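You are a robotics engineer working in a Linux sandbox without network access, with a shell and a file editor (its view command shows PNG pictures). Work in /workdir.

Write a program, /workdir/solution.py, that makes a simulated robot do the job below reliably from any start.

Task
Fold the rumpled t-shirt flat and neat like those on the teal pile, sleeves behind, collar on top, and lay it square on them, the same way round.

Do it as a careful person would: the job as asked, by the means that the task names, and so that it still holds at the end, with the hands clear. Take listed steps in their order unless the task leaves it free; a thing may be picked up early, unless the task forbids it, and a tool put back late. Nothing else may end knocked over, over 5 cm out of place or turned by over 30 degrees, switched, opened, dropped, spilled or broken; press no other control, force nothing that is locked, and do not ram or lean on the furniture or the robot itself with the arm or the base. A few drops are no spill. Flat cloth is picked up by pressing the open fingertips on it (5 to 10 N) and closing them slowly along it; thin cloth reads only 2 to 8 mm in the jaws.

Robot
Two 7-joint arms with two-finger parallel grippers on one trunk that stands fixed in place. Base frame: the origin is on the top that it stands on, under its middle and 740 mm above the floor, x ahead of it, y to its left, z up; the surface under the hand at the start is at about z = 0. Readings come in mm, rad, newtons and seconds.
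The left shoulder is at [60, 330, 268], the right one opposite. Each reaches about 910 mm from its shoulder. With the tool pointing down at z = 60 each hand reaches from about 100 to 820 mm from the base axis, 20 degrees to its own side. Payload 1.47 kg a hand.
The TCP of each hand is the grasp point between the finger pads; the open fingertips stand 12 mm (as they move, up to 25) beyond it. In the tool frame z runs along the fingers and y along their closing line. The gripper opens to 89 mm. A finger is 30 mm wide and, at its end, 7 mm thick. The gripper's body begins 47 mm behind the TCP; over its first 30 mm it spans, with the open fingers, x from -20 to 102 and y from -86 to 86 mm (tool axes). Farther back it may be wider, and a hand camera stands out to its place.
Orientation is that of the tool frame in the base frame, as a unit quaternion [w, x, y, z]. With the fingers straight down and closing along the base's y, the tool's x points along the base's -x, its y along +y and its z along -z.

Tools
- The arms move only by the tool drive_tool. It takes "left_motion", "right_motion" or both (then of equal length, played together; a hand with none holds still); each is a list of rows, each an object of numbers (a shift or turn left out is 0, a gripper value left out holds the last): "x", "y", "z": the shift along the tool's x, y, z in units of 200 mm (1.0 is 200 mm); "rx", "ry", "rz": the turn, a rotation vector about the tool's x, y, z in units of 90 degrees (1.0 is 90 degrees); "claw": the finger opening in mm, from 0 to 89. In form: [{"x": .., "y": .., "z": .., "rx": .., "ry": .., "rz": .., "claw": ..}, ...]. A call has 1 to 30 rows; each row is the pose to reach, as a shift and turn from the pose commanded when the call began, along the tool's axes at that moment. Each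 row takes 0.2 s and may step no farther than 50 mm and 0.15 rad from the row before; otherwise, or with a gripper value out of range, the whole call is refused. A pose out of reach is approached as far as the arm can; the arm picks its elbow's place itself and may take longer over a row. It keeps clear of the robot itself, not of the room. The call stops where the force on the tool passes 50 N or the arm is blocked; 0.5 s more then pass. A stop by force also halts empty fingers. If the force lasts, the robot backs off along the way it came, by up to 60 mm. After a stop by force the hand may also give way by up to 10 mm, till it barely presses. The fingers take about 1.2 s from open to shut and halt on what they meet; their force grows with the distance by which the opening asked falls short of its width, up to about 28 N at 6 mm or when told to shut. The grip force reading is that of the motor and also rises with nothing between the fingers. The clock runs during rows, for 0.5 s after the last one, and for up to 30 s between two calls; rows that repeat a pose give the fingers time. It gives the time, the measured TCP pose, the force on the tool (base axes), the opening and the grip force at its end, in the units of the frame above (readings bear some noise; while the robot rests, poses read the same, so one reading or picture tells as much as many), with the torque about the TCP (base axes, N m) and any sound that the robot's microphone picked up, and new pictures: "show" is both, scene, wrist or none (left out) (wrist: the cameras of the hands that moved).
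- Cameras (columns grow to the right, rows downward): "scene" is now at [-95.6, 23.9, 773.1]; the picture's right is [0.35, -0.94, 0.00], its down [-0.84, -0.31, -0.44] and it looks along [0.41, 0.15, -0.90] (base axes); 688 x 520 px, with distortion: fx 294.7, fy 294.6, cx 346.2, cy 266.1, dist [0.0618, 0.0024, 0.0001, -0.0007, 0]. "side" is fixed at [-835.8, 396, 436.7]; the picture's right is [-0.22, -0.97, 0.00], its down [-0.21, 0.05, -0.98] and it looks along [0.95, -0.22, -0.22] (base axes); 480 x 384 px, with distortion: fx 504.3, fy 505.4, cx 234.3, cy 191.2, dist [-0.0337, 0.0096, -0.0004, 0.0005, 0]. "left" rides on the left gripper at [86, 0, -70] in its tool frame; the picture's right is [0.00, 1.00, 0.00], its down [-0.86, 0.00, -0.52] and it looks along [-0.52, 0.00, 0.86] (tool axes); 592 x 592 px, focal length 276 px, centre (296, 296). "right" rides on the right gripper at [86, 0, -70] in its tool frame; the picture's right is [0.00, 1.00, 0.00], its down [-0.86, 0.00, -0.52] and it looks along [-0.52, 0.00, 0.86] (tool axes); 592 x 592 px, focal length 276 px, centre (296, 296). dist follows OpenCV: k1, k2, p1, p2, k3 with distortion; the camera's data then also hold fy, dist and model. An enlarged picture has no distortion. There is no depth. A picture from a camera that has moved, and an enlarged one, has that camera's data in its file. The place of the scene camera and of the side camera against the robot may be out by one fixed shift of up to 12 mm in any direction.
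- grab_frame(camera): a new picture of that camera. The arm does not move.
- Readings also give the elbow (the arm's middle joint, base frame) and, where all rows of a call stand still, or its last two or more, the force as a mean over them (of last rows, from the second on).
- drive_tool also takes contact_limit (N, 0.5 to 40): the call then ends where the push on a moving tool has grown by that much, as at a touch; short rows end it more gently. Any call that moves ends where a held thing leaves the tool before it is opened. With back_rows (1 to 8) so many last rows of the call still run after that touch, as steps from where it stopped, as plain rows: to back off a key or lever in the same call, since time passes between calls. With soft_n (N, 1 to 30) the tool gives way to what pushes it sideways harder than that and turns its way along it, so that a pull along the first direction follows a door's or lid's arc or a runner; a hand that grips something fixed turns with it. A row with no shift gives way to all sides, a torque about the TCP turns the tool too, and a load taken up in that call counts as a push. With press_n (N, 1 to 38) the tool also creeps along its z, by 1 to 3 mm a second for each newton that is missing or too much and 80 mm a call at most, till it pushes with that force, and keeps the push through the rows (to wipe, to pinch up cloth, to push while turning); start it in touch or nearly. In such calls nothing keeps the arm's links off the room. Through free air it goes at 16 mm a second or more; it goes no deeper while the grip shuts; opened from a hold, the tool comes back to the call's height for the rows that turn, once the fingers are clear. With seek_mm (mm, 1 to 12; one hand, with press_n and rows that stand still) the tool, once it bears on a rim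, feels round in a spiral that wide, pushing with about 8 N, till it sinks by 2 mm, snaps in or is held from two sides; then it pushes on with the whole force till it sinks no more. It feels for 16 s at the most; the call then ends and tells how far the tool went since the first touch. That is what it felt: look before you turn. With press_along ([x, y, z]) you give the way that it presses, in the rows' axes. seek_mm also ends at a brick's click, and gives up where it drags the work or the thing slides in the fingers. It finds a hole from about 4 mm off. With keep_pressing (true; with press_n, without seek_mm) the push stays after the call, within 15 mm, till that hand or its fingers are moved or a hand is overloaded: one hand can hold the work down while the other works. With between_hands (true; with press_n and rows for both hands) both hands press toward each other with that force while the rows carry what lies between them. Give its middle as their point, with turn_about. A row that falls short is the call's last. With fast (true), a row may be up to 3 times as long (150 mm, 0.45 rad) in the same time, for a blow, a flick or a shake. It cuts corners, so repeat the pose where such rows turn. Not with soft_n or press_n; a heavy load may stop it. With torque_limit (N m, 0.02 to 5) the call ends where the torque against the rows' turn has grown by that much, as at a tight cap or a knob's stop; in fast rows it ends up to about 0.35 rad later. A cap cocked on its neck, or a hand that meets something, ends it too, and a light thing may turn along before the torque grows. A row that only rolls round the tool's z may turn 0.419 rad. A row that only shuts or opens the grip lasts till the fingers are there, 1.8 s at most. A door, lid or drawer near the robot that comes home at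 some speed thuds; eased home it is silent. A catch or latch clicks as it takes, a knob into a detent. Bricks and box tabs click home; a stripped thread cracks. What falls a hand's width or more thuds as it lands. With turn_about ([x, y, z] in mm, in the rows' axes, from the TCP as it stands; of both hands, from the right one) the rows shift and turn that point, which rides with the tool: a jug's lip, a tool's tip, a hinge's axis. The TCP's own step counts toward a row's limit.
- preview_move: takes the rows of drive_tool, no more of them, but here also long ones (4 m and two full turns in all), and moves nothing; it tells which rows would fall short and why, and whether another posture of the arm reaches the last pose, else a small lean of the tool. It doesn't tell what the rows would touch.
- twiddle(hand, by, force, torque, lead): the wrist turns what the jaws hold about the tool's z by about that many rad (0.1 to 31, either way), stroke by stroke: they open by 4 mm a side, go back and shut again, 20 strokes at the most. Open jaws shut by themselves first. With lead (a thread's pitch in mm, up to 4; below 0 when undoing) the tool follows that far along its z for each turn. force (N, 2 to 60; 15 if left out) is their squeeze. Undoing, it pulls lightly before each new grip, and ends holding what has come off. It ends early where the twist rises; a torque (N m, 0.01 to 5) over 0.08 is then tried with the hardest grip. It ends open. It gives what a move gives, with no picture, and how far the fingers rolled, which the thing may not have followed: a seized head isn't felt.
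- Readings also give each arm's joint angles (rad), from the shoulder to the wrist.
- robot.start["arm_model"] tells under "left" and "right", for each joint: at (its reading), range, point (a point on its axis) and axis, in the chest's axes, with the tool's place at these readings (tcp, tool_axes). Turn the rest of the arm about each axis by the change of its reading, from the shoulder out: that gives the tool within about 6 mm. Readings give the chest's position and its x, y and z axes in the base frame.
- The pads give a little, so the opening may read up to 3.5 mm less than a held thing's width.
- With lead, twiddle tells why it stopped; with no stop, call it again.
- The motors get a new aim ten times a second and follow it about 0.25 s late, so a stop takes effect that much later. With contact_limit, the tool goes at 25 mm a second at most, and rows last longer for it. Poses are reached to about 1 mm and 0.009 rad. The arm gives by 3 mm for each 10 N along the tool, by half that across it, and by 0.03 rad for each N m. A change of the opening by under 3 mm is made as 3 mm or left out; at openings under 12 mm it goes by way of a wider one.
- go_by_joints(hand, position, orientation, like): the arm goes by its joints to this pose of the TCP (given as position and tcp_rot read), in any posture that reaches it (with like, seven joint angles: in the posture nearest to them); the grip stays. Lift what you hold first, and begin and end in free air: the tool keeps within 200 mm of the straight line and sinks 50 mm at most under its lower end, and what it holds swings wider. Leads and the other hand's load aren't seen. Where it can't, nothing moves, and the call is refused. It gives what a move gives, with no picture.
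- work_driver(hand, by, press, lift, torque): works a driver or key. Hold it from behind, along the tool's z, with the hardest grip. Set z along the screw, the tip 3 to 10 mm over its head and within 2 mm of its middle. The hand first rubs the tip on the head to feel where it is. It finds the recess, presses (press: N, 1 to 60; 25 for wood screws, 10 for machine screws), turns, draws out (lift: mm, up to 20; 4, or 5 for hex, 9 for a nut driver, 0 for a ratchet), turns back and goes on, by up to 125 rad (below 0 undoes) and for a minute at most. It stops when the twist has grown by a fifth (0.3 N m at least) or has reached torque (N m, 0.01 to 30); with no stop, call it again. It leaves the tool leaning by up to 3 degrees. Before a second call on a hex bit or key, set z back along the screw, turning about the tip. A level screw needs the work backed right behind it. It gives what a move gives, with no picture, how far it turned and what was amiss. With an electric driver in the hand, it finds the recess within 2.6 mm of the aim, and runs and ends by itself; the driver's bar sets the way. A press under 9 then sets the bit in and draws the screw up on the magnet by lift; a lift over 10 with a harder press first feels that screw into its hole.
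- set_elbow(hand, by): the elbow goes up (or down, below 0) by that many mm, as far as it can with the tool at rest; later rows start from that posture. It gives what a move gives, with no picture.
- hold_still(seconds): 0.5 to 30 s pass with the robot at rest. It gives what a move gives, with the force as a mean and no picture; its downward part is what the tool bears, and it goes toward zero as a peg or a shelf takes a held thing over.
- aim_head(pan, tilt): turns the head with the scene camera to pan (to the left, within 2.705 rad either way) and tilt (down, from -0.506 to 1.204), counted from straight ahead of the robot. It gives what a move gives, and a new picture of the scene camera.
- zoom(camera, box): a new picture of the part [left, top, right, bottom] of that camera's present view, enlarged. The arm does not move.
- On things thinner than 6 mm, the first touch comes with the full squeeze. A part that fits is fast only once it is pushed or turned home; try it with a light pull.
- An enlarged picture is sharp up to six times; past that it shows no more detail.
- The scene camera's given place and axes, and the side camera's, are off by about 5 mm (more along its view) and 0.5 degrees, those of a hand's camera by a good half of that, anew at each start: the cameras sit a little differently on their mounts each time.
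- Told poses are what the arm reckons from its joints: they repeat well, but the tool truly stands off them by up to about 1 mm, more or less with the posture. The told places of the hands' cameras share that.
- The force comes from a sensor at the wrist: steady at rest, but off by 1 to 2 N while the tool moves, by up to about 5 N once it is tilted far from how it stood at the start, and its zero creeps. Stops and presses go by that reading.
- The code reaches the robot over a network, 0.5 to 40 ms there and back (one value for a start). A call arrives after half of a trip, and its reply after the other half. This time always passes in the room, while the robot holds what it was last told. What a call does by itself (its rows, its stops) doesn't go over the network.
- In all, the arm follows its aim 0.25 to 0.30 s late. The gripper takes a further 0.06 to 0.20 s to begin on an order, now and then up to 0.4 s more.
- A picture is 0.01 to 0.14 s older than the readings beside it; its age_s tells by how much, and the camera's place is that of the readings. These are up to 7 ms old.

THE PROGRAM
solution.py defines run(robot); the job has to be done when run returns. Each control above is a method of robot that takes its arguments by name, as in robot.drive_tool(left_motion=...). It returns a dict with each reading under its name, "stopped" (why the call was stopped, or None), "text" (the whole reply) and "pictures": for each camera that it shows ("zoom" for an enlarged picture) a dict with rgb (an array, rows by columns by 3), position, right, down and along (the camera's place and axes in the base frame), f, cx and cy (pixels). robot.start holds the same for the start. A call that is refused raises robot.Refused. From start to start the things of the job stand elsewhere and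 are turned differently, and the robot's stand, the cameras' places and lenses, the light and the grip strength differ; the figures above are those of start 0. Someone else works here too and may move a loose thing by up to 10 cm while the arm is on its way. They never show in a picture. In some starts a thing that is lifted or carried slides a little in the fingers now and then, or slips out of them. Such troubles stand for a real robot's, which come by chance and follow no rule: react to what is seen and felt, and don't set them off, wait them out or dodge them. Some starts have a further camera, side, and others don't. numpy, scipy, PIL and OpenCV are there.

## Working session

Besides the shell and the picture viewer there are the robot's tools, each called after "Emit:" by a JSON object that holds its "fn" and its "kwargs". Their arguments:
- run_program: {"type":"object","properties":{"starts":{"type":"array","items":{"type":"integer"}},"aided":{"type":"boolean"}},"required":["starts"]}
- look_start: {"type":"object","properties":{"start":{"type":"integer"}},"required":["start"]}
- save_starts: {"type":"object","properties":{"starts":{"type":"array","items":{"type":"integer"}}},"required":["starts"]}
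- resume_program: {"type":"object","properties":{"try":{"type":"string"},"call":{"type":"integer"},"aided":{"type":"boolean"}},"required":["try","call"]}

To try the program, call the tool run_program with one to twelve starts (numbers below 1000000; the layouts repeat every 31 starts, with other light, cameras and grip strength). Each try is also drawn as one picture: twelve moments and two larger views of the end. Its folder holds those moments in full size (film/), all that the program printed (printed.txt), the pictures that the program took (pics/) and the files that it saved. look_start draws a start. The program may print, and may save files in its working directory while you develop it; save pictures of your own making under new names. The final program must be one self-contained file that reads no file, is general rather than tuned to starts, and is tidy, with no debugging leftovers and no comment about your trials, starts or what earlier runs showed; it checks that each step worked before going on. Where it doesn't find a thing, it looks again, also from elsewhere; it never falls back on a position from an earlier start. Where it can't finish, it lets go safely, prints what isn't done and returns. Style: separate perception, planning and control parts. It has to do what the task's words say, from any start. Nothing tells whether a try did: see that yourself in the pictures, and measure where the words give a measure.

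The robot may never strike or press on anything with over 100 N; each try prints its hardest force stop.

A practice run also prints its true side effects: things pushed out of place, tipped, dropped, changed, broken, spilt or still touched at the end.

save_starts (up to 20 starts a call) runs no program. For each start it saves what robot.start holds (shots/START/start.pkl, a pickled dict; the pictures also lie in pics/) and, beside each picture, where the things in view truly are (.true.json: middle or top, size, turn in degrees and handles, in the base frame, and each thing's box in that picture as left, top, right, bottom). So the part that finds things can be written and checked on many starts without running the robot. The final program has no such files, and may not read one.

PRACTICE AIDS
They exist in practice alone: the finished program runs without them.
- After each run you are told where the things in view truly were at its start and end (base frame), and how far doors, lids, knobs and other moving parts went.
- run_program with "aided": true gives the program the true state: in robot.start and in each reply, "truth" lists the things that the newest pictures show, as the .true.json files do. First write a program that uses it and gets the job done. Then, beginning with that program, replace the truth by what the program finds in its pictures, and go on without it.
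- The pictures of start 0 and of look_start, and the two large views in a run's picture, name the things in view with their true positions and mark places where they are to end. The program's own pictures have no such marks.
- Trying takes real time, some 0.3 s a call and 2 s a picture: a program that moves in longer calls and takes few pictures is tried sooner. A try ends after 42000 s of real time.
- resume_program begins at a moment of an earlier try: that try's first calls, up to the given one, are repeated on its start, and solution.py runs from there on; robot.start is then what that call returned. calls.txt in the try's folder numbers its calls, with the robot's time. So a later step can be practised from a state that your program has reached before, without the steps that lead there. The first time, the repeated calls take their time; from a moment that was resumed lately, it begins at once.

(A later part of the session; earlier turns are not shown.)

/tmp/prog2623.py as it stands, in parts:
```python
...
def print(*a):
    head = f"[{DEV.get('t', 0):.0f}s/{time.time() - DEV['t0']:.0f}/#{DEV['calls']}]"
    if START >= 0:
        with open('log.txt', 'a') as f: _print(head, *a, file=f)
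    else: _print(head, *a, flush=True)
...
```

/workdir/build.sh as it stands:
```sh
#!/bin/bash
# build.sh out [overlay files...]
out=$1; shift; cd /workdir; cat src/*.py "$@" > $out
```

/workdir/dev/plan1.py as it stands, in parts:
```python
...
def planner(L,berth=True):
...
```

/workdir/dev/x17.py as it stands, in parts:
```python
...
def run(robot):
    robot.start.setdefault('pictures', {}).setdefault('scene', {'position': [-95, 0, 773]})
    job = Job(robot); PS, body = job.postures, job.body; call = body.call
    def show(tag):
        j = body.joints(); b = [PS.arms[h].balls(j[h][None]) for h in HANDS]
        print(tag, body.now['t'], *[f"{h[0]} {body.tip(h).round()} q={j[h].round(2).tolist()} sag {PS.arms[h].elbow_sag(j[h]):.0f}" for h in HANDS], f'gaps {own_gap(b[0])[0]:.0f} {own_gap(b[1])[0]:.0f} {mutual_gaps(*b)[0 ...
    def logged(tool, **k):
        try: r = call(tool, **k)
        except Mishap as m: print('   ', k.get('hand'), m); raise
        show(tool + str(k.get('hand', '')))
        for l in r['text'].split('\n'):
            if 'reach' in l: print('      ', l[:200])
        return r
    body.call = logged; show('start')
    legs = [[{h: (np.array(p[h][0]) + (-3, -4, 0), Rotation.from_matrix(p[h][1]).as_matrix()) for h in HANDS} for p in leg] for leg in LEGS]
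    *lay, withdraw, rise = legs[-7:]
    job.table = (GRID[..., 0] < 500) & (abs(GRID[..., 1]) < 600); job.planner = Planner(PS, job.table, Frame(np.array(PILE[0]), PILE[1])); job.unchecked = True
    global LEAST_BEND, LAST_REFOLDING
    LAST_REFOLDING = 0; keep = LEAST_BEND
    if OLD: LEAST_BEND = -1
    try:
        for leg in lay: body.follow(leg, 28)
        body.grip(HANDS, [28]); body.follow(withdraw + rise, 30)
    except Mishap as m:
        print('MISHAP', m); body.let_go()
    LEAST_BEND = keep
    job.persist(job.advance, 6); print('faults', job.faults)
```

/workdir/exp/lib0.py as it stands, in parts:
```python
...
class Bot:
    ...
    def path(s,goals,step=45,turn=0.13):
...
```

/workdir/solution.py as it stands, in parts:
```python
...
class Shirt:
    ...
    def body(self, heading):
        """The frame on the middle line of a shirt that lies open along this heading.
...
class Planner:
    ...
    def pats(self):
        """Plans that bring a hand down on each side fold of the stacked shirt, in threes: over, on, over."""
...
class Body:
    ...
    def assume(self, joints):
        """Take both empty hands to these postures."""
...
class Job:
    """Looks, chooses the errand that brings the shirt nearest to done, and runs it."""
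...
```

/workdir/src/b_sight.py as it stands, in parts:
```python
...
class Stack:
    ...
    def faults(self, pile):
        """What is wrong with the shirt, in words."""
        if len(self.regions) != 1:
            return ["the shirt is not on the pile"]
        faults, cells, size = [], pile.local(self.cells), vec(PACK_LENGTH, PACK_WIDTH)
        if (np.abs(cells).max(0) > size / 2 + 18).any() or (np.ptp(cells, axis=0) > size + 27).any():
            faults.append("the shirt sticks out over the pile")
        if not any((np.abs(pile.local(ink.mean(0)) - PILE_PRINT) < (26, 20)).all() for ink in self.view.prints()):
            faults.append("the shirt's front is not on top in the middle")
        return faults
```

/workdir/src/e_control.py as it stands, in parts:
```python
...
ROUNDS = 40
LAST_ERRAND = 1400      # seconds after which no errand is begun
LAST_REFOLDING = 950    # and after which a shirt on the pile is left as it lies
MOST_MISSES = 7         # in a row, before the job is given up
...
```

```bash
cd /workdir; cut -c1-230 runs/022_start312/printed.txt | head -48; python dev/ends.py 022 312:318,348,90
```

```text
start 310.0 l [413. 270. 421.] q=[0.66, -0.14, -0.46, 1.51, -0.02, 1.96, -2.92] sag 17 r [272. 270. 423.] q=[0.69, -0.08, 0.56, 1.92, -0.31, 0.46, 1.65] sag 12 gaps 115 120 61
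drive_tool 314.4 l [408. 268. 421.] q=[0.67, -0.15, -0.45, 1.52, -0.02, 1.96, -2.91] sag 19 r [269. 264. 421.] q=[0.69, -0.1, 0.56, 1.93, -0.3, 0.47, 1.63] sag 15 gaps 119 115 63
drive_tool 315.6 l [409. 287. 372.] q=[0.67, 0.04, -0.44, 1.51, -0.14, 2.06, -2.88] sag 4 r [268. 285. 373.] q=[0.67, 0.0, 0.6, 1.96, -0.55, 0.38, 1.86] sag 0 gaps 67 136 53
drive_tool 319.1 l [405. 457. 202.] q=[0.52, 0.02, -0.54, 2.09, -0.46, 1.52, -2.9] sag 3 r [264. 455. 203.] q=[0.67, 0.96, 0.74, 1.45, -0.98, -0.03, 1.84] sag 89 gaps 66 136 24
drive_tool 320.9 l [406. 421. 175.] q=[0.52, 0.04, -0.52, 2.12, -0.36, 1.45, -2.9] sag 5 r [265. 419. 175.] q=[0.71, 0.85, 0.55, 1.61, -0.99, -0.22, 1.94] sag 72 gaps 67 135 32
set_elbowright 322.2 l [406. 421. 175.] q=[0.52, 0.04, -0.52, 2.12, -0.36, 1.45, -2.9] sag 5 r [266. 419. 174.] q=[0.69, 0.84, 0.61, 1.68, -0.66, -0.23, 1.61] sag 82 gaps 67 136 34
       right hand out of reach, approached as far as the arm can: row 1
drive_tool 323.0 l [407. 402. 161.] q=[0.52, 0.06, -0.51, 2.13, -0.3, 1.43, -2.93] sag 7 r [266. 401. 162.] q=[0.69, 0.81, 0.56, 1.76, -0.65, -0.3, 1.6] sag 78 gaps 65 136 39
set_elbowright 323.9 l [407. 402. 161.] q=[0.52, 0.06, -0.51, 2.13, -0.3, 1.43, -2.93] sag 7 r [266. 400. 162.] q=[0.69, 0.81, 0.56, 1.76, -0.65, -0.3, 1.6] sag 78 gaps 65 136 39
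       right hand out of reach, approached as far as the arm can: row 1
drive_tool 324.8 l [407. 385. 147.] q=[0.52, 0.06, -0.5, 2.15, -0.24, 1.39, -2.94] sag 8 r [267. 383. 148.] q=[0.68, 0.79, 0.55, 1.83, -0.65, -0.34, 1.6] sag 78 gaps 66 136 44
set_elbowright 325.7 l [407. 385. 147.] q=[0.52, 0.06, -0.5, 2.15, -0.24, 1.39, -2.94] sag 8 r [266. 384. 148.] q=[0.68, 0.79, 0.55, 1.83, -0.65, -0.34, 1.6] sag 79 gaps 67 136 43
       right hand out of reach, approached as far as the arm can: row 1
drive_tool 326.5 l [407. 367. 134.] q=[0.53, 0.08, -0.48, 2.17, -0.19, 1.35, -2.95] sag 9 r [267. 364. 134.] q=[0.67, 0.78, 0.51, 1.9, -0.64, -0.43, 1.58] sag 76 gaps 67 136 50
set_elbowright 327.4 l [407. 367. 134.] q=[0.52, 0.08, -0.48, 2.17, -0.19, 1.35, -2.95] sag 9 r [267. 364. 134.] q=[0.67, 0.78, 0.51, 1.9, -0.64, -0.43, 1.58] sag 76 gaps 67 136 50
       right hand out of reach, approached as far as the arm can: row 1
drive_tool 329.0 l [409. 277.  57.] q=[0.59, 0.27, -0.36, 2.17, -0.04, 1.19, -2.83] sag 24 r [268. 276.  56.] q=[1.92, 0.64, -0.63, 2.11, 0.16, -0.08, 1.43] sag 86 gaps 64 66 34
drive_tool 330.2 l [409. 277.  56.] q=[0.59, 0.27, -0.36, 2.17, -0.04, 1.19, -2.83] sag 24 r [269. 275.  55.] q=[1.92, 0.64, -0.64, 2.11, 0.16, -0.07, 1.43] sag 86 gaps 64 67 33
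drive_tool 331.4 l [409. 257. 112.] q=[0.71, 0.29, -0.34, 2.02, -0.18, 1.46, -2.58] sag 22 r [269. 254. 111.] q=[2.05, 0.53, -0.8, 1.98, 0.02, 0.44, 1.41] sag 84 gaps 63 73 32
set_elbowright 332.7 l [409. 256. 112.] q=[0.71, 0.29, -0.34, 2.01, -0.18, 1.46, -2.58] sag 22 r [269. 255. 111.] q=[1.63, 0.41, -0.35, 1.96, -0.46, 0.49, 1.74] sag 31 gaps 63 123 34
       right hand out of reach, approached as far as the arm can: row 1
drive_tool 334.5 l [448. 278. 222.] q=[0.63, -0.04, -0.37, 2.0, -0.2, 1.45, -2.78] sag 3 r [228. 274. 222.] q=[1.5, 0.28, -0.17, 1.74, -0.12, 0.83, 1.42] sag 10 gaps 79 123 49
go_by_jointsleft 340.6 l [393. 280. 172.] q=[0.18, -0.18, -0.06, 2.29, 0.03, 1.28, 1.71] sag 3 r [228. 274. 222.] q=[1.5, 0.28, -0.17, 1.74, -0.12, 0.83, 1.42] sag 10 gaps 121 123 48
go_by_jointsright 342.0 l [394. 279. 172.] q=[0.18, -0.18, -0.06, 2.29, 0.03, 1.28, 1.71] sag 3 r [444.  51. 290.] q=[0.94, 0.03, -0.14, 1.82, -0.07, 1.09, 0.87] sag 1 gaps 121 93 122
go_by_jointsright 343.6 l [393. 279. 172.] q=[0.18, -0.18, -0.06, 2.29, 0.03, 1.28, 1.71] sag 3 r [ 483. -211.  346.] q=[0.36, -0.22, -0.06, 1.89, -0.04, 1.37, 0.33] sag 4 gaps 121 44 385
go_by_jointsright 345.1 l [393. 279. 172.] q=[0.18, -0.18, -0.06, 2.29, 0.03, 1.28, 1.71] sag 3 r [ 380. -400.  385.] q=[-0.2, -0.46, -0.01, 1.96, -0.0, 1.65, -0.21] sag 2 gaps 121 50 444
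drive_tool 346.7 l [393. 280.  64.] q=[0.18, 0.01, -0.06, 2.44, 0.05, 0.95, 1.67] sag 0 r [ 380. -400.  385.] q=[-0.2, -0.46, -0.01, 1.96, -0.0, 1.65, -0.21] sag 2 gaps 121 50 444
drive_tool 348.3 l [392. 280.  56.] q=[0.18, 0.02, -0.05, 2.46, 0.05, 0.92, 1.67] sag 0 r [ 380. -400.  385.] q=[-0.2, -0.46, -0.01, 1.96, -0.0, 1.65, -0.21] sag 2 gaps 123 50 444
drive_tool 350.7 l [328. 279.  64.] q=[0.18, -0.19, -0.02, 2.66, 0.04, 0.93, 1.71] sag 1 r [ 380. -400.  385.] q=[-0.2, -0.46, -0.01, 1.96, -0.0, 1.65, -0.21] sag 2 gaps 123 50 444
drive_tool 352.3 l [327. 278.  56.] q=[0.18, -0.18, -0.02, 2.68, 0.05, 0.9, 1.71] sag 1 r [ 380. -400.  385.] q=[-0.2, -0.46, -0.01, 1.96, -0.0, 1.65, -0.21] sag 2 gaps 126 50 443
drive_tool 354.1 l [263. 278. 132.] q=[0.22, -0.53, 0.14, 2.72, -0.04, 1.27, 1.91] sag 25 r [ 380. -400.  385.] q=[-0.2, -0.46, -0.01, 1.96, -0.0, 1.65, -0.21] sag 2 gaps 32 50 448
set_elbowleft 355.0 l [263. 278. 132.] q=[0.22, -0.53, 0.14, 2.72, -0.04, 1.27, 1.91] sag 25 r [ 380. -400.  385.] q=[-0.2, -0.46, -0.01, 1.96, -0.0, 1.65, -0.21] sag 2 gaps 32 50 448
       left hand out of reach, approached as far as the arm can: row 1
drive_tool 355.8 l [264. 278. 110.] q=[0.21, -0.49, 0.15, 2.76, -0.04, 1.18, 1.91] sag 24 r [ 380. -400.  385.] q=[-0.2, -0.46, -0.01, 1.96, -0.0, 1.65, -0.21] sag 2 gaps 42 50 448
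set_elbowleft 356.6 l [263. 278. 109.] q=[0.21, -0.5, 0.15, 2.76, -0.04, 1.18, 1.91] sag 24 r [ 380. -400.  385.] q=[-0.2, -0.46, -0.01, 1.96, -0.0, 1.65, -0.21] sag 2 gaps 42 50 448
       left hand out of reach, approached as far as the arm can: row 1
drive_tool 357.6 l [264. 277.  63.] q=[0.2, -0.36, 0.18, 2.81, -0.05, 1.01, 1.95] sag 19 r [ 380. -400.  385.] q=[-0.2, -0.46, -0.01, 1.96, -0.0, 1.65, -0.21] sag 2 gaps 77 50 441
drive_tool 359.2 l [261. 279.  56.] q=[0.19, -0.35, 0.18, 2.83, -0.06, 0.97, 1.95] sag 18 r [ 380. -400.  385.] q=[-0.2, -0.46, -0.01, 1.96, -0.0, 1.65, -0.21] sag 2 gaps 80 50 442
drive_tool 360.2 l [262. 279. 113.] q=[0.22, -0.46, 0.23, 2.73, -0.09, 1.22, 1.99] sag 33 r [ 380. -400.  385.] q=[-0.2, -0.46, -0.01, 1.96, -0.0, 1.65, -0.21] sag 2 gaps 50 50 428
set_elbowleft 361.1 l [262. 279. 113.] q=[0.21, -0.46, 0.23, 2.73, -0.09, 1.23, 1.99] sag 33 r [ 380. -400.  385.] q=[-0.2, -0.46, -0.01, 1.96, -0.0, 1.65, -0.21] sag 2 gaps 52 50 428
       left hand out of reach, approached as far as the arm can: row 1
drive_tool 361.9 l [263. 278. 143.] q=[0.22, -0.49, 0.26, 2.66, -0.1, 1.34, 2.0] sag 41 r [ 380. -400.  385.] q=[-0.2, -0.46, -0.01, 1.96, -0.0, 1.65, -0.21] sag 2 gaps 42 50 423
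set_elbowleft 362.8 l [263. 278. 143.] q=[0.22, -0.49, 0.26, 2.66, -0.1, 1.34, 2.0] sag 41 r [ 380. -400.  385.] q=[-0.2, -0.46, -0.01, 1.96, -0.0, 1.65, -0.21] sag 2 gaps 43 50 423
       left hand out of reach, approached as far as the arm can: row 1
drive_tool 363.5 l [264. 277. 172.] q=[0.22, -0.5, 0.29, 2.59, -0.12, 1.45, 2.02] sag 47 r [ 380. -400.  385.] q=[-0.2, -0.46, -0.01, 1.96, -0.0, 1.65, -0.21] sag 2 gaps 39 50 418
set_elbowleft 364.4 l [264. 277. 172.] q=[0.22, -0.5, 0.29, 2.59, -0.12, 1.45, 2.02] sag 47 r [ 380. -400.  385.] q=[-0.2, -0.46, -0.01, 1.96, -0.0, 1.65, -0.21] sag 2 gaps 40 50 418
       left hand out of reach, approached as far as the arm can: row 1
go_by_jointsleft 369.6 l [392. 424. 172.] q=[-0.16, -0.15, -0.07, 2.27, -0.07, 1.28, -1.75] sag 3 r [ 380. -400.  385.] q=[-0.2, -0.46, -0.01, 1.96, -0.0, 1.65, -0.21] sag 2 gaps 122 50 442
312 s/242_left.png extent [-116. -114.] [108. 100.] size [224. 214.] print [array([-22.,   3.])]
```

View /workdir/view/a.png

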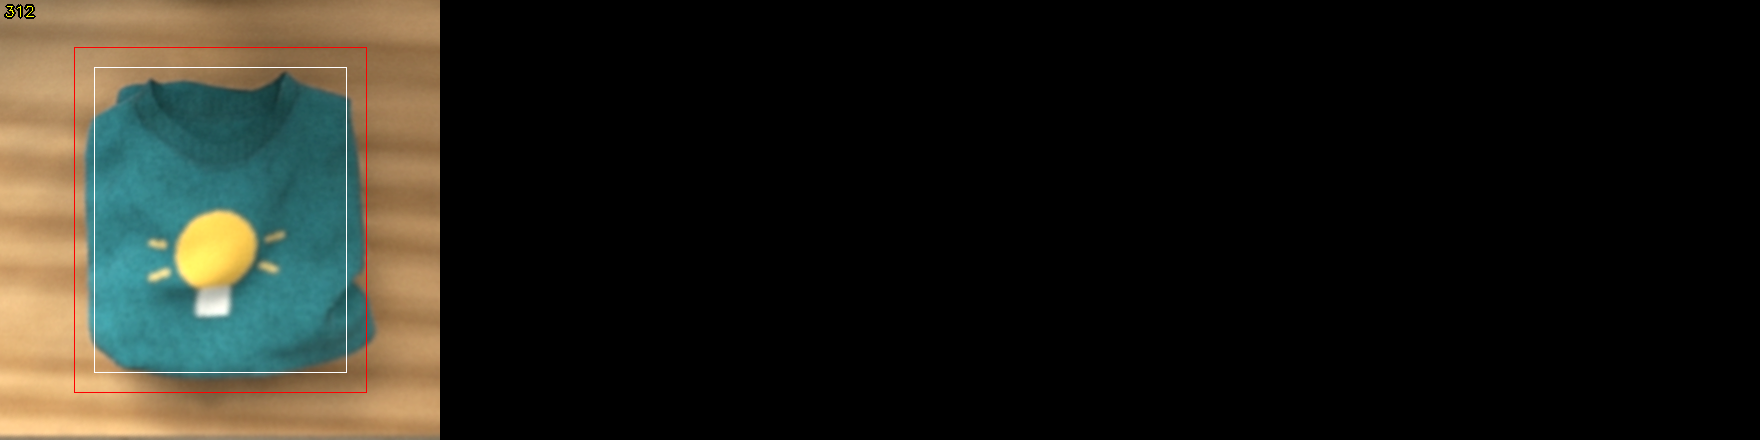

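```bash
cd /workdir; sed -i 's/+ (-3, -4, 0), Rot/+ vec(-3, -4, 0) * (not OLD), Rot/' dev/x17.py; cat > dev/x17a.py <<'E'
OLD=True
SIDE_PATS=(-75,-10,55)
def pat(self): print('PAT would start'); self.body.assume(next(self.planner.pats()).first)
Job.pat=pat
E
./build.sh solution.py dev/d312.py dev/x17.py dev/x17a.py; python -c "import solution"
```

```text
(no output)
```

Emit:
{"fn": "resume_program", "kwargs": {"try": "019_start312", "call": 151, "aided": false}}

```text
start 312: the program ran to its end; ended at 351 s after 17 calls; force stops 0; side effects: none; picture: runs/023_start312/film.png
truly, at the start (base frame, mm): teal t-shirt middle [298.0, 14.0, 26.0], its own corners (two of the hem, then the upper outer ends) [[284.0, 27.0, 1.0], [293.0, -40.0, 1.0], [299.0, -81.0, 5.0], [266.0, 107.0, 1.0]], the middle of its top edge [253.0, -92.0, 1.0], 24% lying open; folded teal t-shirt middle [318.0, 348.0, 31.0], turned 90.0 degrees; folded teal t-shirt middle [320.0, 357.0, 10.0], turned 88.0 degrees
truly, at the end (base frame, mm): teal t-shirt middle [336.0, 354.0, 57.0], its own corners (two of the hem, then the upper outer ends) [[225.0, 322.0, 50.0], [277.0, 366.0, 43.0], [332.0, 331.0, 42.0], [302.0, 377.0, 57.0]], the middle of its top edge [229.0, 347.0, 49.0], 28% lying open; folded teal t-shirt middle [318.0, 348.0, 31.0], turned 90.0 degrees; folded teal t-shirt middle [320.0, 357.0, 10.0], turned 88.0 degrees
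 as far as the arm can: row 1
drive_tool 323.2 l [410. 371. 133.] q=[0.52, 0.09, -0.49, 2.16, -0.19, 1.35, -2.96] sag 11 r [270. 369. 133.] q=[1.0, 0.62, 0.32, 1.68, 2.13, 0.22, -0.89] sag 35 gaps 64 128 50
drive_tool 325.7 l [411. 280.  57.] q=[0.66, 0.28, -0.44, 2.16, -0.02, 1.19, -2.86] sag 30 r [271. 279.  57.] q=[1.56, 0.74, -0.15, 1.55, 2.41, -0.4, -0.94] sag 17 gaps 61 80 6
drive_tool 327.9 l [411. 280.  57.] q=[0.66, 0.28, -0.44, 2.16, -0.02, 1.19, -2.86] sag 30 r [272. 278.  56.] q=[1.55, 0.74, -0.13, 1.53, 2.41, -0.41, -0.96] sag 15 gaps 61 81 4
drive_tool 328.9 l [412. 271.  84.] q=[0.72, 0.28, -0.43, 2.1, -0.11, 1.31, -2.72] sag 28 r [272. 275.  67.] q=[1.47, 0.74, -0.04, 1.47, 2.42, -0.51, -1.04] sag 4 gaps 62 91 2
       right hand out of reach, approached as far as the arm can: row 1 (row 1: the arm would meet the other arm; short by 18.0 mm and 0.087 rad)
MISHAP an arm fell short
drive_tool 330.5 l [412. 271. 141.] q=[1.24, 0.28, -0.99, 2.04, -0.02, 1.45, -2.84] sag 58 r [272. 275. 106.] q=[1.42, 0.69, 0.04, 1.44, 2.44, -0.6, -1.11] sag 4 gaps 61 108 10
       right hand out of reach, approached as far as the arm can: row 2 (row 2: the arm would meet the other arm; short by 30.0 mm and 0.0 rad)
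PAT would start
    left go_by_joints was refused: it found no way there; nothing moved
go_by_jointsright 336.2 l [412. 271. 141.] q=[1.24, 0.28, -0.99, 2.04, -0.02, 1.45, -2.84] sag 58 r [ 380. -401.  385.] q=[-0.2, -0.46, -0.01, 1.96, -0.01, 1.65, -0.21] sag 2 gaps 61 50 373
A step went wrong: the arms had no clear way
drive_tool 337.2 l [412. 271. 170.] q=[1.25, 0.22, -1.0, 2.0, -0.06, 1.53, -2.81] sag 46 r [ 380. -400.  385.] q=[-0.2, -0.46, -0.01, 1.96, -0.01, 1.65, -0.21] sag 2 gaps 61 50 385
PAT would start
go_by_jointsleft 343.2 l [394. 280. 172.] q=[0.12, -0.18, 0.0, 2.29, 0.04, 1.29, 1.7] sag 0 r [ 380. -400.  385.] q=[-0.2, -0.46, -0.01, 1.96, -0.01, 1.65, -0.21] sag 2 gaps 121 50 442
go_by_jointsleft 349.5 l [348. 396. 369.] q=[-0.26, -0.39, -0.01, 1.92, 0.05, 1.82, -2.88] sag 1 r [ 380. -400.  385.] q=[-0.2, -0.46, -0.01, 1.96, -0.01, 1.65, -0.21] sag 2 gaps 71 50 415
drive_tool 351.1 l [348. 396. 369.] q=[-0.26, -0.39, -0.01, 1.92, 0.05, 1.82, -2.88] sag 1 r [ 380. -400.  385.] q=[-0.2, -0.46, -0.01, 1.96, -0.01, 1.65, -0.21] sag 2 gaps 71 50 415
grab_frame 351.1 l [348. 396. 369.] q=[-0.26, -0.39, -0.01, 1.92, 0.05, 1.82, -2.88] sag 1 r [ 380. -400.  385.] q=[-0.2, -0.46, -0.01, 1.96, -0.01, 1.65, -0.21] sag 2 gaps 71 50 415
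faults []
```

```bash
cd /workdir; ./build.sh solution.py; cut -c1-230 runs/023_start312/printed.txt | tail -32
```

```text
start 310.0 l [413. 270. 421.] q=[0.66, -0.14, -0.46, 1.51, -0.02, 1.96, -2.92] sag 17 r [272. 270. 423.] q=[0.69, -0.08, 0.56, 1.92, -0.31, 0.46, 1.65] sag 12 gaps 115 120 61
drive_tool 313.4 l [411. 291. 372.] q=[0.66, 0.05, -0.45, 1.5, -0.14, 2.07, -2.9] sag 5 r [271. 288. 372.] q=[0.68, 0.02, 0.59, 1.94, -0.54, 0.39, 1.84] sag 3 gaps 62 136 52
drive_tool 316.0 l [409. 444. 218.] q=[0.54, 0.01, -0.52, 2.05, -0.46, 1.57, -2.88] sag 1 r [271. 442. 219.] q=[0.76, 0.8, 0.58, 1.5, -1.03, -0.02, 2.04] sag 66 gaps 64 134 21
set_elbowright 318.5 l [409. 444. 218.] q=[0.54, 0.01, -0.52, 2.05, -0.46, 1.57, -2.88] sag 1 r [271. 442. 219.] q=[1.18, 0.67, 0.26, 1.49, 1.04, 0.0, 0.27] sag 27 gaps 64 126 20
       right hand out of reach, approached as far as the arm can: row 1
drive_tool 319.6 l [409. 462. 202.] q=[0.51, 0.03, -0.55, 2.08, -0.46, 1.51, -2.91] sag 5 r [269. 459. 202.] q=[1.02, 0.78, 0.47, 1.4, 1.11, 0.02, 0.08] sag 49 gaps 62 128 24
set_elbowright 320.8 l [409. 462. 202.] q=[0.51, 0.03, -0.54, 2.08, -0.46, 1.51, -2.91] sag 5 r [268. 459. 202.] q=[1.19, 0.75, 0.22, 1.36, 1.37, 0.13, -0.04] sag 22 gaps 62 125 23
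       right hand out of reach, approached as far as the arm can: row 1
drive_tool 323.2 l [410. 371. 133.] q=[0.52, 0.09, -0.49, 2.16, -0.19, 1.35, -2.96] sag 11 r [270. 369. 133.] q=[1.0, 0.62, 0.32, 1.68, 2.13, 0.22, -0.89] sag 35 gaps 64 128 50
drive_tool 325.7 l [411. 280.  57.] q=[0.66, 0.28, -0.44, 2.16, -0.02, 1.19, -2.86] sag 30 r [271. 279.  57.] q=[1.56, 0.74, -0.15, 1.55, 2.41, -0.4, -0.94] sag 17 gaps 61 80 6
drive_tool 327.9 l [411. 280.  57.] q=[0.66, 0.28, -0.44, 2.16, -0.02, 1.19, -2.86] sag 30 r [272. 278.  56.] q=[1.55, 0.74, -0.13, 1.53, 2.41, -0.41, -0.96] sag 15 gaps 61 81 4
drive_tool 328.9 l [412. 271.  84.] q=[0.72, 0.28, -0.43, 2.1, -0.11, 1.31, -2.72] sag 28 r [272. 275.  67.] q=[1.47, 0.74, -0.04, 1.47, 2.42, -0.51, -1.04] sag 4 gaps 62 91 2
       right hand out of reach, approached as far as the arm can: row 1 (row 1: the arm would meet the other arm; short by 18.0 mm and 0.087 rad)
MISHAP an arm fell short
drive_tool 330.5 l [412. 271. 141.] q=[1.24, 0.28, -0.99, 2.04, -0.02, 1.45, -2.84] sag 58 r [272. 275. 106.] q=[1.42, 0.69, 0.04, 1.44, 2.44, -0.6, -1.11] sag 4 gaps 61 108 10
       right hand out of reach, approached as far as the arm can: row 2 (row 2: the arm would meet the other arm; short by 30.0 mm and 0.0 rad)
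PAT would start
    left go_by_joints was refused: it found no way there; nothing moved
go_by_jointsright 336.2 l [412. 271. 141.] q=[1.24, 0.28, -0.99, 2.04, -0.02, 1.45, -2.84] sag 58 r [ 380. -401.  385.] q=[-0.2, -0.46, -0.01, 1.96, -0.01, 1.65, -0.21] sag 2 gaps 61 50 373
A step went wrong: the arms had no clear way
drive_tool 337.2 l [412. 271. 170.] q=[1.25, 0.22, -1.0, 2.0, -0.06, 1.53, -2.81] sag 46 r [ 380. -400.  385.] q=[-0.2, -0.46, -0.01, 1.96, -0.01, 1.65, -0.21] sag 2 gaps 61 50 385
PAT would start
go_by_jointsleft 343.2 l [394. 280. 172.] q=[0.12, -0.18, 0.0, 2.29, 0.04, 1.29, 1.7] sag 0 r [ 380. -400.  385.] q=[-0.2, -0.46, -0.01, 1.96, -0.01, 1.65, -0.21] sag 2 gaps 121 50 442
go_by_jointsleft 349.5 l [348. 396. 369.] q=[-0.26, -0.39, -0.01, 1.92, 0.05, 1.82, -2.88] sag 1 r [ 380. -400.  385.] q=[-0.2, -0.46, -0.01, 1.96, -0.01, 1.65, -0.21] sag 2 gaps 71 50 415
drive_tool 351.1 l [348. 396. 369.] q=[-0.26, -0.39, -0.01, 1.92, 0.05, 1.82, -2.88] sag 1 r [ 380. -400.  385.] q=[-0.2, -0.46, -0.01, 1.96, -0.01, 1.65, -0.21] sag 2 gaps 71 50 415
grab_frame 351.1 l [348. 396. 369.] q=[-0.26, -0.39, -0.01, 1.92, 0.05, 1.82, -2.88] sag 1 r [ 380. -400.  385.] q=[-0.2, -0.46, -0.01, 1.96, -0.01, 1.65, -0.21] sag 2 gaps 71 50 415
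faults []
```

```bash
cd /workdir; cp -r src old/src_v11; grep -v "held\|pinched\|truth\|stopped" runs/018_start113/log.txt | cut -c1-190; python dev/states.py 018 113
```

```text
[30s/80/#12] pile (array([ 97.6, 510.6]), np.float64(-173.1), []) [([98.0, 513.0, 31.0], 186.0), ([96.0, 517.0, 10.0], 183.0)]
[54s/148/#22] SLIDE [ 98. 511.] [280. 390.]
[88s/255/#39]    slid l: [261. 539. 180.] z=[ 0.03 -0.21 -0.98] o=69.9 F=[-0.2, -0.5, 0.3] r: [ 380. -399.  385.] z=[ 0.  0. -1.] o=88.9 F=[0.5, 0.0, -0.1]
[97s/292/#42] pile (array([295.8, 393.5]), np.float64(-167.4), [('right', 1)]) [([301.0, 395.0, 31.0], 193.0), ([286.0, 388.0, 10.0], 189.0)]
[124s/383/#50] shirt (picture 10) at [129. 122.] area 360 seen 0.95 len 270
[124s/387/#50] ERRAND draw out 0 ('right',) pinch [159.  17.   0.] -58 0 landing [311. 241. 550.] [ 311. -254.   25.] -90 {'right': 0}
[159s/1123/#64] shirt (picture 12) at [306. -66.] area 540 seen 0.87 len 441
[159s/1132/#64] ERRAND spread 0 ('left', 'right') pinch [296. -65.   0.] 94 406 landing [423. -29. 320.] [178. -29.  25.] 90 {'left': 1, 'right': 1}
[186s/1593/#75]       fitted [423. -29. 320.] [178. -29.  25.] 90 449
[206s/2286/#85] shirt (picture 13) at [251. -20.] area 700 seen 1.00 len 481
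[206s/2286/#85]       shoulders None
[206s/2286/#85]       hem [[347.0, 43.0], [287.0, -159.0]]
[206s/2296/#85] ERRAND lay -1 ('left', 'right') pinch [317. -58.   0.] 73 211 landing [435.  10. 432.] [178.  10.  25.] 90 {'left': 0, 'right': 1}
[242s/3716/#96]       hanging (np.int64(426), True)
[242s/3718/#96]       fitted [500.  10. 446.] [178.  10.  25.] 90 273
[267s/4453/#113] shirt (picture 15) at [280. -11.] area 1042 seen 0.81 len 453
[267s/4453/#113]       body None
[267s/4453/#113]       shoulders None
[267s/4453/#113]       hem None
[267s/4454/#113] ERRAND draw out 0 ('right',) pinch [ 392. -156.    0.] -36 0 landing [ 311. -299.  550.] [311. 196.  25.] 90 {'right': 0}
[316s/6402/#142] shirt (picture 17) at [314. -14.] area 518 seen 0.84 len 458
[316s/6405/#142] ERRAND spread 0 ('left', 'right') pinch [320. -13.   0.] 91 423 landing [423. -29. 320.] [178. -29.  25.] 90 {'left': 1, 'right': 1}
[342s/7231/#151]       fitted [423. -29. 320.] [178. -29.  25.] 90 495
[373s/7549/#170] shirt (picture 19) at [213. -36.] area 740 seen 0.95 len 494
[373s/7549/#170]       shoulders None
[373s/7549/#170]       hem None
[373s/7550/#170] ERRAND draw out 0 ('right',) pinch [ 305. -110.    0.] -20 0 landing [ 311. -299.  550.] [311. 196.  25.] 90 {'right': 0}
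[426s/8443/#195] shirt (picture 21) at [297. -27.] area 543 seen 0.95 len 489
[426s/8447/#195] ERRAND spread 0 ('left', 'right') pinch [328. -27.   0.] 94 454 landing [423. -29. 320.] [178. -29.  25.] 90 {'left': 1, 'right': 1}
[450s/8883/#205]       fitted [423. -29. 320.] [178. -29.  25.] 90 507
[468s/9174/#216] shirt (picture 22) at [221. -34.] area 560 seen 0.98 len 524
[468s/9175/#216] ERRAND draw out 0 ('right',) pinch [ 227. -239.    0.] -30 0 landing [ 311. -299.  550.] [311. 196.  25.] 90 {'right': 0}
[510s/9984/#238] shirt (picture 24) at [312. -28.] area 624 seen 0.89 len 502
[510s/9986/#238] ERRAND spread 0 ('left', 'right') pinch [276. -30.   0.] 81 467 landing [423. -29. 320.] [178. -29.  25.] 90 {'left': 1, 'right': 0}
[534s/10416/#247]       fitted [423. -29. 320.] [178. -29.  25.] 90 521
[553s/10947/#257] shirt (picture 25) at [276. -34.] area 803 seen 0.92 len 552
[553s/10947/#257]       shoulders [[207.0, 176.0], [363.0, -18.0]]
[553s/10947/#257]       hem [[395.0, -129.0], [337.0, 56.0]]
[553s/10951/#257] ERRAND lay 1 ('left', 'right') pinch [285.  79.   0.] 129 248 landing [420.  10. 417.] [178.  10.  25.] 90 {'left': 1, 'right': 1}
[563s/10988/#261]    ! left hand out of reach, approached as far as the arm can: row 6 (row 6: the arm would meet the other arm; short by 7.0 mm and 0.017 rad)
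[565s/10994/#263]    ! left hand out of reach, approached as far as the arm can: row 1 (row 1: the arm would meet the other arm; short by 21.0 mm and 0.07 rad)
[565s/10994/#263] A step went wrong: an arm fell short
[571s/11019/#268] shirt (picture 26) at [277. -35.] area 801 seen 0.93 len 551
[571s/11019/#268]       shoulders [[206.0, 176.0], [363.0, -18.0]]
[571s/11019/#268]       hem [[395.0, -129.0], [336.0, 57.0]]
[571s/11023/#268] ERRAND lay 1 ('left', 'right') pinch [284.  79.   0.] 129 250 landing [420.  10. 417.] [178.  10.  25.] 90 {'left': 1, 'right': 1}
[597s/11971/#280]       hanging (np.int64(382), True)
[597s/11973/#280]       fitted [545.  10. 402.] [178.  10.  25.] 90 270
[629s/12715/#300] shirt (picture 29) at [280. -16.] area 862 seen 0.67 len 443
[629s/12715/#300]       body ([323.0, -3.0], 190)
[629s/12715/#300]       print_in [102.0, -18.0]
[629s/12715/#300]       fold_line ([293.0, 1.0], 190)
[629s/12720/#300] ERRAND halve 1 ('left', 'right') pinch [293.   1.   0.] 100 245 landing [180.  10. 265.] [392.  10.  12.] 90 {'left': 0, 'right': 1}
[661s/13097/#314]       fitted [180.  10. 265.] [392.  10.  12.] 90 270
[681s/13427/#329] shirt (picture 33) at [298.  -7.] area 785 seen 0.63 len 402
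[681s/13427/#329]       print_in [108.0, 4.0]
[681s/13427/#329]       pack None
[681s/13427/#329]       print_in [108.0, 4.0]
[681s/13427/#329]       PACK ([297.0, -4.0], 179) length 251 print 108 ('neck', [110.0, 2.0], 'own', [[67.0, 147.0], [39.0, -141.0], [23.0, -179.0], [3.0, 180.0]])
[681s/13427/#329]    an option has no plan
[681s/13428/#329] ERRAND draw out 0 ('right',) pinch [189.  46.   0.] 174 0 landing [ 311. -299.  550.] [311. 196.  25.] 90 {'right': 1}
[722s/14260/#344] Not done: the shirt does not lie folded on the pile.
[730s/14298/#348] SLIDE [297. 397.] [ 98. 523.]
[759s/14438/#358]    slid l: [262. 603. 180.] z=[-0.21 -0.05 -0.98] o=69.2 F=[-0.2, -0.6, 0.5] r: [ 380. -400.  385.] z=[ 0. -0. -1.] o=39.9 F=[0.1, 0.2, 0.0]
[767s/14477/#361] SLIDE [112. 568.] [ 98. 523.]
[794s/14586/#366]    slid l: [ 64. 669. 180.] z=[ 0.04 -0.2  -0.98] o=69.9 F=[-0.3, -0.4, 0.4] r: [ 380. -400.  385.] z=[ 0. -0. -1.] o=39.9 F=[-0.1, 0.3, -0.2]
```

View /workdir/view/a.png

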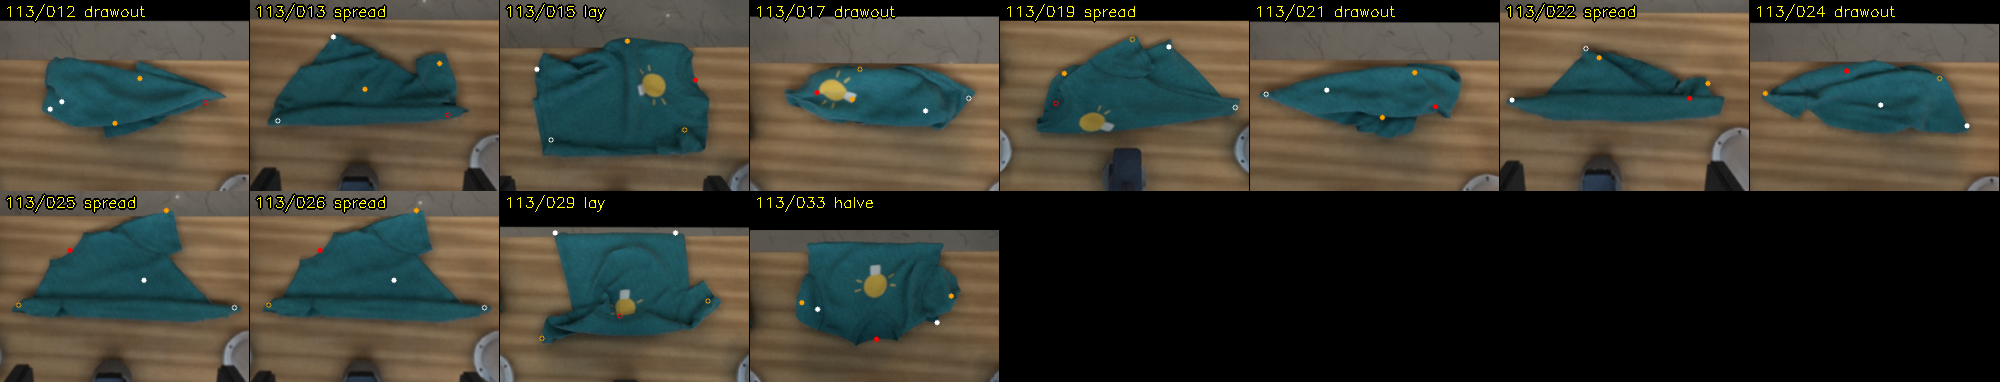

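```bash
cd /workdir; python - <<'E'
import sys; sys.path.insert(0,'dev'); from sub import sub
sub('src/b_sight.py',[("> size / 2 + 18).any() or (np.ptp(cells, axis=0) > size + 27).any()","> size / 2 + 16).any() or (np.ptp(cells, axis=0) > size + 24).any()")])
sub('src/e_control.py',[("LAST_ERRAND = 1400      #","LAST_ERRAND = 1650      #"),("LAST_REFOLDING = 950    #","LAST_REFOLDING = 1050   #")])
E
./build.sh solution.py; diff old/solution_019.py solution.py; sed -n '/def inspect/,$p' solution.py; grep -n -B3 -A1 "^# ====" solution.py | head -50
```

```text
453c453
<         if (np.abs(cells).max(0) > size / 2 + 18).any() or (np.ptp(cells, axis=0) > size + 27).any():
---
>         if (np.abs(cells).max(0) > size / 2 + 16).any() or (np.ptp(cells, axis=0) > size + 24).any():
464a465
> LEAST_BEND = 0.2        # a straighter wrist may flip over when its elbow is moved
749c750
<         sag = self.arms[hand].elbow_sag(q) / (share * MOST_SAG)
---
>         sag = self.arms[hand].elbow_sag(q) / (share * MOST_SAG) if abs(q[5]) > LEAST_BEND else 0
863c864
< STACKING = [(81, 380), (61, 330), (-109, 160), (-19, 92), (71, 14)]
---
> STACKING = [(85, 380), (65, 330), (-105, 160), (-15, 92), (75, 14)]
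1087c1088
<         frame = Frame(self.pile.world((np.mean(SIDE_PINCHES) + 3, 0)), uncrossed(self.pile.heading + 90 - 90 * ahead))
---
>         frame = Frame(self.pile.world((np.mean(SIDE_PINCHES) + 6, 0)), uncrossed(self.pile.heading + 90 - 90 * ahead))
1281c1282,1283
<             raise Mishap("the arms have no clear way")
---
>             self.disentangle()
>             raise Mishap("the arms had no clear way")
1283c1285,1287
<             self.swing(hand, goal)
---
>             if not self.swing(hand, goal):
>                 tcps, tools = self.postures.arms[hand].forward(np.linspace(self.joints()[hand], goal, 9)[1:])[:2]
>                 self.follow([{hand: pose} for pose in zip(tcps, tools)])
1286,1287c1290,1291
<         """Go to a posture by the joints, or by rows along the same way if the robot finds none."""
<         tcps, tools = self.postures.arms[hand].forward(np.linspace(self.joints()[hand], goal, 9)[1:])[:2]
---
>         """Go to a posture by the joints; returns whether the robot found a way there."""
>         tcp, tool = (a[0] for a in self.postures.arms[hand].forward(goal[None])[:2])
1289,1290c1293,1294
<             stopped = self.call("go_by_joints", hand=hand, position=tcps[-1].tolist(), like=goal.tolist(),
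<                                 orientation=np.roll(Rotation.from_matrix(tools[-1]).as_quat(), 1).tolist())["stopped"]
---
>             stopped = self.call("go_by_joints", hand=hand, position=tcp.tolist(), like=goal.tolist(),
>                                 orientation=np.roll(Rotation.from_matrix(tool).as_quat(), 1).tolist())["stopped"]
1292c1296
<             stopped = self.follow([{hand: pose} for pose in zip(tcps, tools)])
---
>             return False
1294a1299,1307
>         return True
> 
>     def disentangle(self):
>         """Send a hand to its rest by any way that the robot finds; failing that, move both a little toward it."""
>         rest = self.postures.rest
>         ways = {h: self.postures.arms[h].forward(rest[h][None])[0][0] - self.pose(h)[0] for h in HANDS}
>         if not any(self.swing(h, rest[h]) for h in HANDS if norm(ways[h]) > 20):
>             for hand, way in ways.items():
>                 self.drive(self.shifted({hand: way / 3}))
1353,1354c1366,1367
< LAST_ERRAND = 1400      # seconds after which no errand is begun
< LAST_REFOLDING = 950    # and after which a shirt on the pile is left as it lies
---
> LAST_ERRAND = 1650      # seconds after which no errand is begun
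> LAST_REFOLDING = 1050   # and after which a shirt on the pile is left as it lies
1533,1534d1545
<         if errand.name == "stack":
<             self.pat()
1586a1598,1599
>             if self.misses < 4:
>                 self.pat()
    def inspect(self):
        """Look at the shirt on the pile; returns whether it is to stay as it lies."""
        pile = self.planner.pile
        faults, self.unchecked = Stack(self.look(pile.origin), pile.origin).faults(pile), False
        if faults and self.body.now["t"] < LAST_REFOLDING:
            print("Folding again:", " and ".join(faults))
            return False
        self.faults = faults
        return True

    def advance(self):
        """Take the next step; returns whether the folding is over."""
        if self.planner is None:
            self.survey()
        if self.unchecked:
            if self.misses < 4:
                self.pat()
            return self.inspect()
        if self.body.now["t"] > LAST_ERRAND:
            return True
        shirt = None if self.just_did("stack") and not self.misses else self.find_shirt()
        if shirt and not self.planner.sides and not self.planner.reserved[shirt.region].any():
            self.fetch_pile()
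            return False
        errand = first_of(self.options(shirt)) if shirt else self.planner.take_off()
        if errand is None:
            raise Mishap("no way was found to take hold of the shirt")
        print("Step:", errand.name)
        self.carry_out(errand, shirt)
        self.misses = 0
        return False

    def persist(self, step, tries):
        """Repeat a step till it reports success; returns whether it did."""
        self.misses = 0
        for _ in range(tries):
            try:
                if step():
                    return True
            except (Mishap, ValueError) as mishap:      # the latter if a picture holds nothing to measure
                print("A step went wrong:", mishap)
                self.misses += 1
                with contextlib.suppress(Mishap):
                    self.body.let_go()
                if self.misses == MOST_MISSES:
                    break
        return False


def run(robot):
    job = Job(robot)
    job.persist(job.advance, ROUNDS)
    if job.faults:
        print("Not done:", " and ".join(job.faults))
    else:
        print("The shirt lies folded on the pile.")
    if not job.persist(job.restore_pile, 6):
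        print("Not done: the pile is not back in its place.")
22-SIDE = {"left": 1, "right": -1}
23-
24-
25:# ======================================================================= geometry
26-
--
78-        return (np.asarray(points)[..., :2] - self.origin) @ self.axes().T
79-
80-
81:# ===================================================================== the garment
82-
--
95-HALF_OPEN = 69000       # least area of a shirt on which a hem or shoulders can be told
96-
97-
98:# ====================================================================== perception
99-
--
456-            faults.append("the shirt's front is not on top in the middle")
457-        return faults
458-
459:# ================================================================ planning: the arms
460-
--
843-        return None
844-
845-
846:# ============================================================= planning: the errands
847-
--
1190-                    if postures.swings(postures.rest, joints) is not None)
1191-
1192-
1193:# ========================================================================= control
1194-
--
1360-            self.drive(self.shifted(up))
1361-
1362-
1363:# ========================================================================= the job
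1364-
```

```bash
cd /workdir; (timeout 570 python dev/runmock.py 4 "rounds=5,lg=20,state=ctl.flat((280,-100),180,True)" > /tmp/m16.txt 2>&1 & timeout 570 python dev/runmock.py 26 "rounds=5,lg=20,state=ctl.flat((380,250),0,True)" > /tmp/m0.txt 2>&1; wait); grep -v "held\|pinched\|truth" /tmp/m16.txt | cut -c1-200; grep -v "held\|pinched\|truth" /tmp/m0.txt | cut -c1-200
```

```text
[18s/10/#9] pile (array([284.5, 297.4]), np.float64(174.0), [('left', 1), ('right', 1)]) []
[24s/13/#14] shirt (picture 5) at [ 266. -100.] area 1302 seen 0.82 len 511
[24s/13/#14]       shoulders [[116.0, -226.0], [115.0, 26.0]]
[24s/13/#14]       hem [[439.0, -237.0], [435.0, 42.0]]
[24s/13/#14]    an option has no plan
[24s/24/#14] Step: draw out
[24s/24/#14] ERRAND draw out 0 ('left',) pinch [ 195. -338.    0.] -137 0 landing [311. 142. 550.] [ 311. -353.   25.] -135 {'left': 1}
[49s/40/#27] shirt (picture 6) at [ 319. -121.] area 672 seen 1.00 len 507
[49s/43/#27] Step: spread
[49s/43/#27] ERRAND spread 0 ('left', 'right') pinch [ 329. -121.    0.] 89 472 landing [ 482. -128.  320.] [ 197. -128.   25.] 90 {'left': 0, 'right': 1}
[62s/51/#35]    stopped: stopped: contact limit
[62s/53/#36]       fitted [ 482. -128.  320.] [ 197. -128.   25.] 90 474
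[75s/61/#45] shirt (picture 7) at [ 316. -128.] area 993 seen 0.81 len 510
[75s/61/#45]       shoulders None
[75s/61/#45]       hem [[443.0, 9.0], [434.0, -266.0]]
[75s/65/#45] Step: lay
[75s/65/#45] ERRAND lay -1 ('left', 'right') pinch [ 438. -129.    0.] 88 275 landing [475. -29. 432.] [178. -29.  25.] 90 {'left': 1, 'right': 1}
[89s/73/#53]    stopped: stopped: contact limit
[90s/74/#55]       hanging (np.int64(358), False)
[90s/75/#55]       fitted [430. -29. 378.] [178. -29.  25.] 90 273
[104s/84/#67] shirt (picture 9) at [253. -50.] area 1141 seen 0.98 len 482
[104s/84/#67]       body ([173.0, -31.0], -2)
[104s/84/#67]       print_in None
[104s/84/#67]       fold_line None
[104s/84/#67]       end_places [[381.0, 86.0], [375.0, -164.0]]
[104s/88/#67] Step: lay
[104s/88/#67] ERRAND lay 1 ('left', 'right') pinch [378. -39.   0.] 89 250 landing [480. -29. 417.] [178. -29.  25.] 90 {'left': 0, 'right': 0}
[120s/96/#76]    stopped: stopped: contact limit
[121s/98/#78]       hanging (np.int64(378), True)
[121s/99/#78]       fitted [541. -29. 398.] [178. -29.  25.] 90 248
[138s/109/#89] shirt (picture 11) at [274. -42.] area 1236 seen 0.80 len 485
[138s/109/#89]       body ([354.0, -29.0], 180)
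[138s/109/#89]       print_in [127.0, -0.0]
[138s/109/#89]       fold_line ([300.0, -28.0], 180)
[138s/115/#89] Step: halve
[138s/115/#89] ERRAND halve 1 ('left', 'right') pinch [300. -28.   0.] 90 245 landing [218. -49. 265.] [430. -49.  12.] 90 {'left': 1, 'right': 1}
[150s/126/#99]    stopped: stopped: contact limit
[151s/129/#100]       fitted [218. -49. 265.] [430. -49.  12.] 90 242
[158s/139/#105] Not done: the shirt does not lie folded on the pile
{'x': (-463, -196), 'y': (-102, -89), 'z': (2, 21), 'neck': [-350.0, 2.0, 2.0]}
[18s/8/#9] pile (array([ 242.1, -105.8]), np.float64(4.5), [('left', 1), ('right', 1)]) []
[25s/10/#14] shirt (picture 4) at [379. 250.] area 1402 seen 1.00 len 512
[25s/10/#14]       shoulders [[545.0, 374.0], [545.0, 126.0]]
[25s/10/#14]       hem [[188.0, 111.0], [193.0, 393.0]]
[25s/14/#14] Step: lay
[25s/14/#14] ERRAND lay 1 ('left', 'right') pinch [545. 250.   0.] 90 248 landing [579. 245. 417.] [197. 245.  25.] 90 {'left': 1, 'right': 1}
[40s/22/#23]    stopped: stopped: contact limit
[41s/24/#25]       hanging (np.int64(378), False)
[41s/26/#25]       fitted [560. 245. 398.] [197. 245.  25.] 90 246
[57s/36/#35] shirt (picture 6) at [326. 250.] area 1389 seen 1.00 len 507
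[57s/36/#35]       body ([406.0, 246.0], 180)
[57s/36/#35]       print_in None
[57s/36/#35]       fold_line None
[57s/36/#35]       end_places [[513.0, 111.0], [513.0, 383.0]]
[57s/40/#35] Step: lay
[57s/40/#35] ERRAND lay -1 ('left', 'right') pinch [513. 247.   0.] 90 272 landing [575. 226. 432.] [178. 226.  25.] 90 {'left': 1, 'right': 1}
[71s/48/#44]    stopped: stopped: contact limit
[73s/50/#46]       hanging (np.int64(398), True)
[73s/51/#46]       fitted [561. 226. 418.] [178. 226.  25.] 90 270
[88s/60/#56] shirt (picture 8) at [333. 228.] area 1397 seen 1.00 len 512
[88s/60/#56]       body ([253.0, 226.0], 1)
[88s/60/#56]       print_in [149.0, 0.0]
[88s/60/#56]       fold_line ([310.0, 227.0], 1)
[88s/70/#56] Step: halve
[88s/70/#56] ERRAND halve -1 ('left', 'right') pinch [310. 227.   0.] 91 245 landing [438. 216. 265.] [233. 271.  12.] 75 {'left': 0, 'right': 0}
[104s/78/#65]    stopped: stopped: contact limit
[105s/79/#66]       fitted [438. 216. 265.] [233. 271.  12.] 75 242
[121s/87/#76] shirt (picture 9) at [313. 260.] area 842 seen 1.00 len 484
[121s/87/#76]       print_in [100.0, -3.0]
[121s/87/#76]       pack ([324.0, 246.0], -14)
[130s/92/#82] pile (array([ 242.2, -105.6]), np.float64(5.4), [('left', 1), ('right', 1)]) []
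[130s/103/#82] Step: halve
[130s/103/#82] ERRAND halve -1 ('left', 'right') pinch [223. 271.   0.] 76 245 landing [438. 216. 265.] [233. 271.  12.] 75 {'left': 0, 'right': 0}
[142s/112/#90]    stopped: stopped: contact limit
[143s/113/#91]       fitted [438. 216. 265.] [233. 271.  12.] 75 239
[159s/125/#101] shirt (picture 11) at [300. 256.] area 860 seen 1.00 len 497
[159s/125/#101]       print_in [105.0, -3.0]
[159s/125/#101]       pack ([315.0, 246.0], -18)
[168s/131/#107] pile (array([ 242. , -105.5]), np.float64(5.4), [('left', 1), ('right', 1)]) []
[168s/143/#107] Step: halve
[168s/143/#107] ERRAND halve -1 ('left', 'right') pinch [216. 279.   0.] 72 245 landing [438. 216. 265.] [233. 271.  12.] 75 {'left': 0, 'right': 0}
[180s/154/#115]    stopped: stopped: contact limit
[181s/157/#116]       fitted [438. 216. 265.] [233. 271.  12.] 75 241
[188s/165/#121] Not done: the shirt does not lie folded on the pile
{'x': (-483, -225), 'y': (49, 136), 'z': (2, 17), 'neck': [-302.0, 208.0, 2.0]}
```

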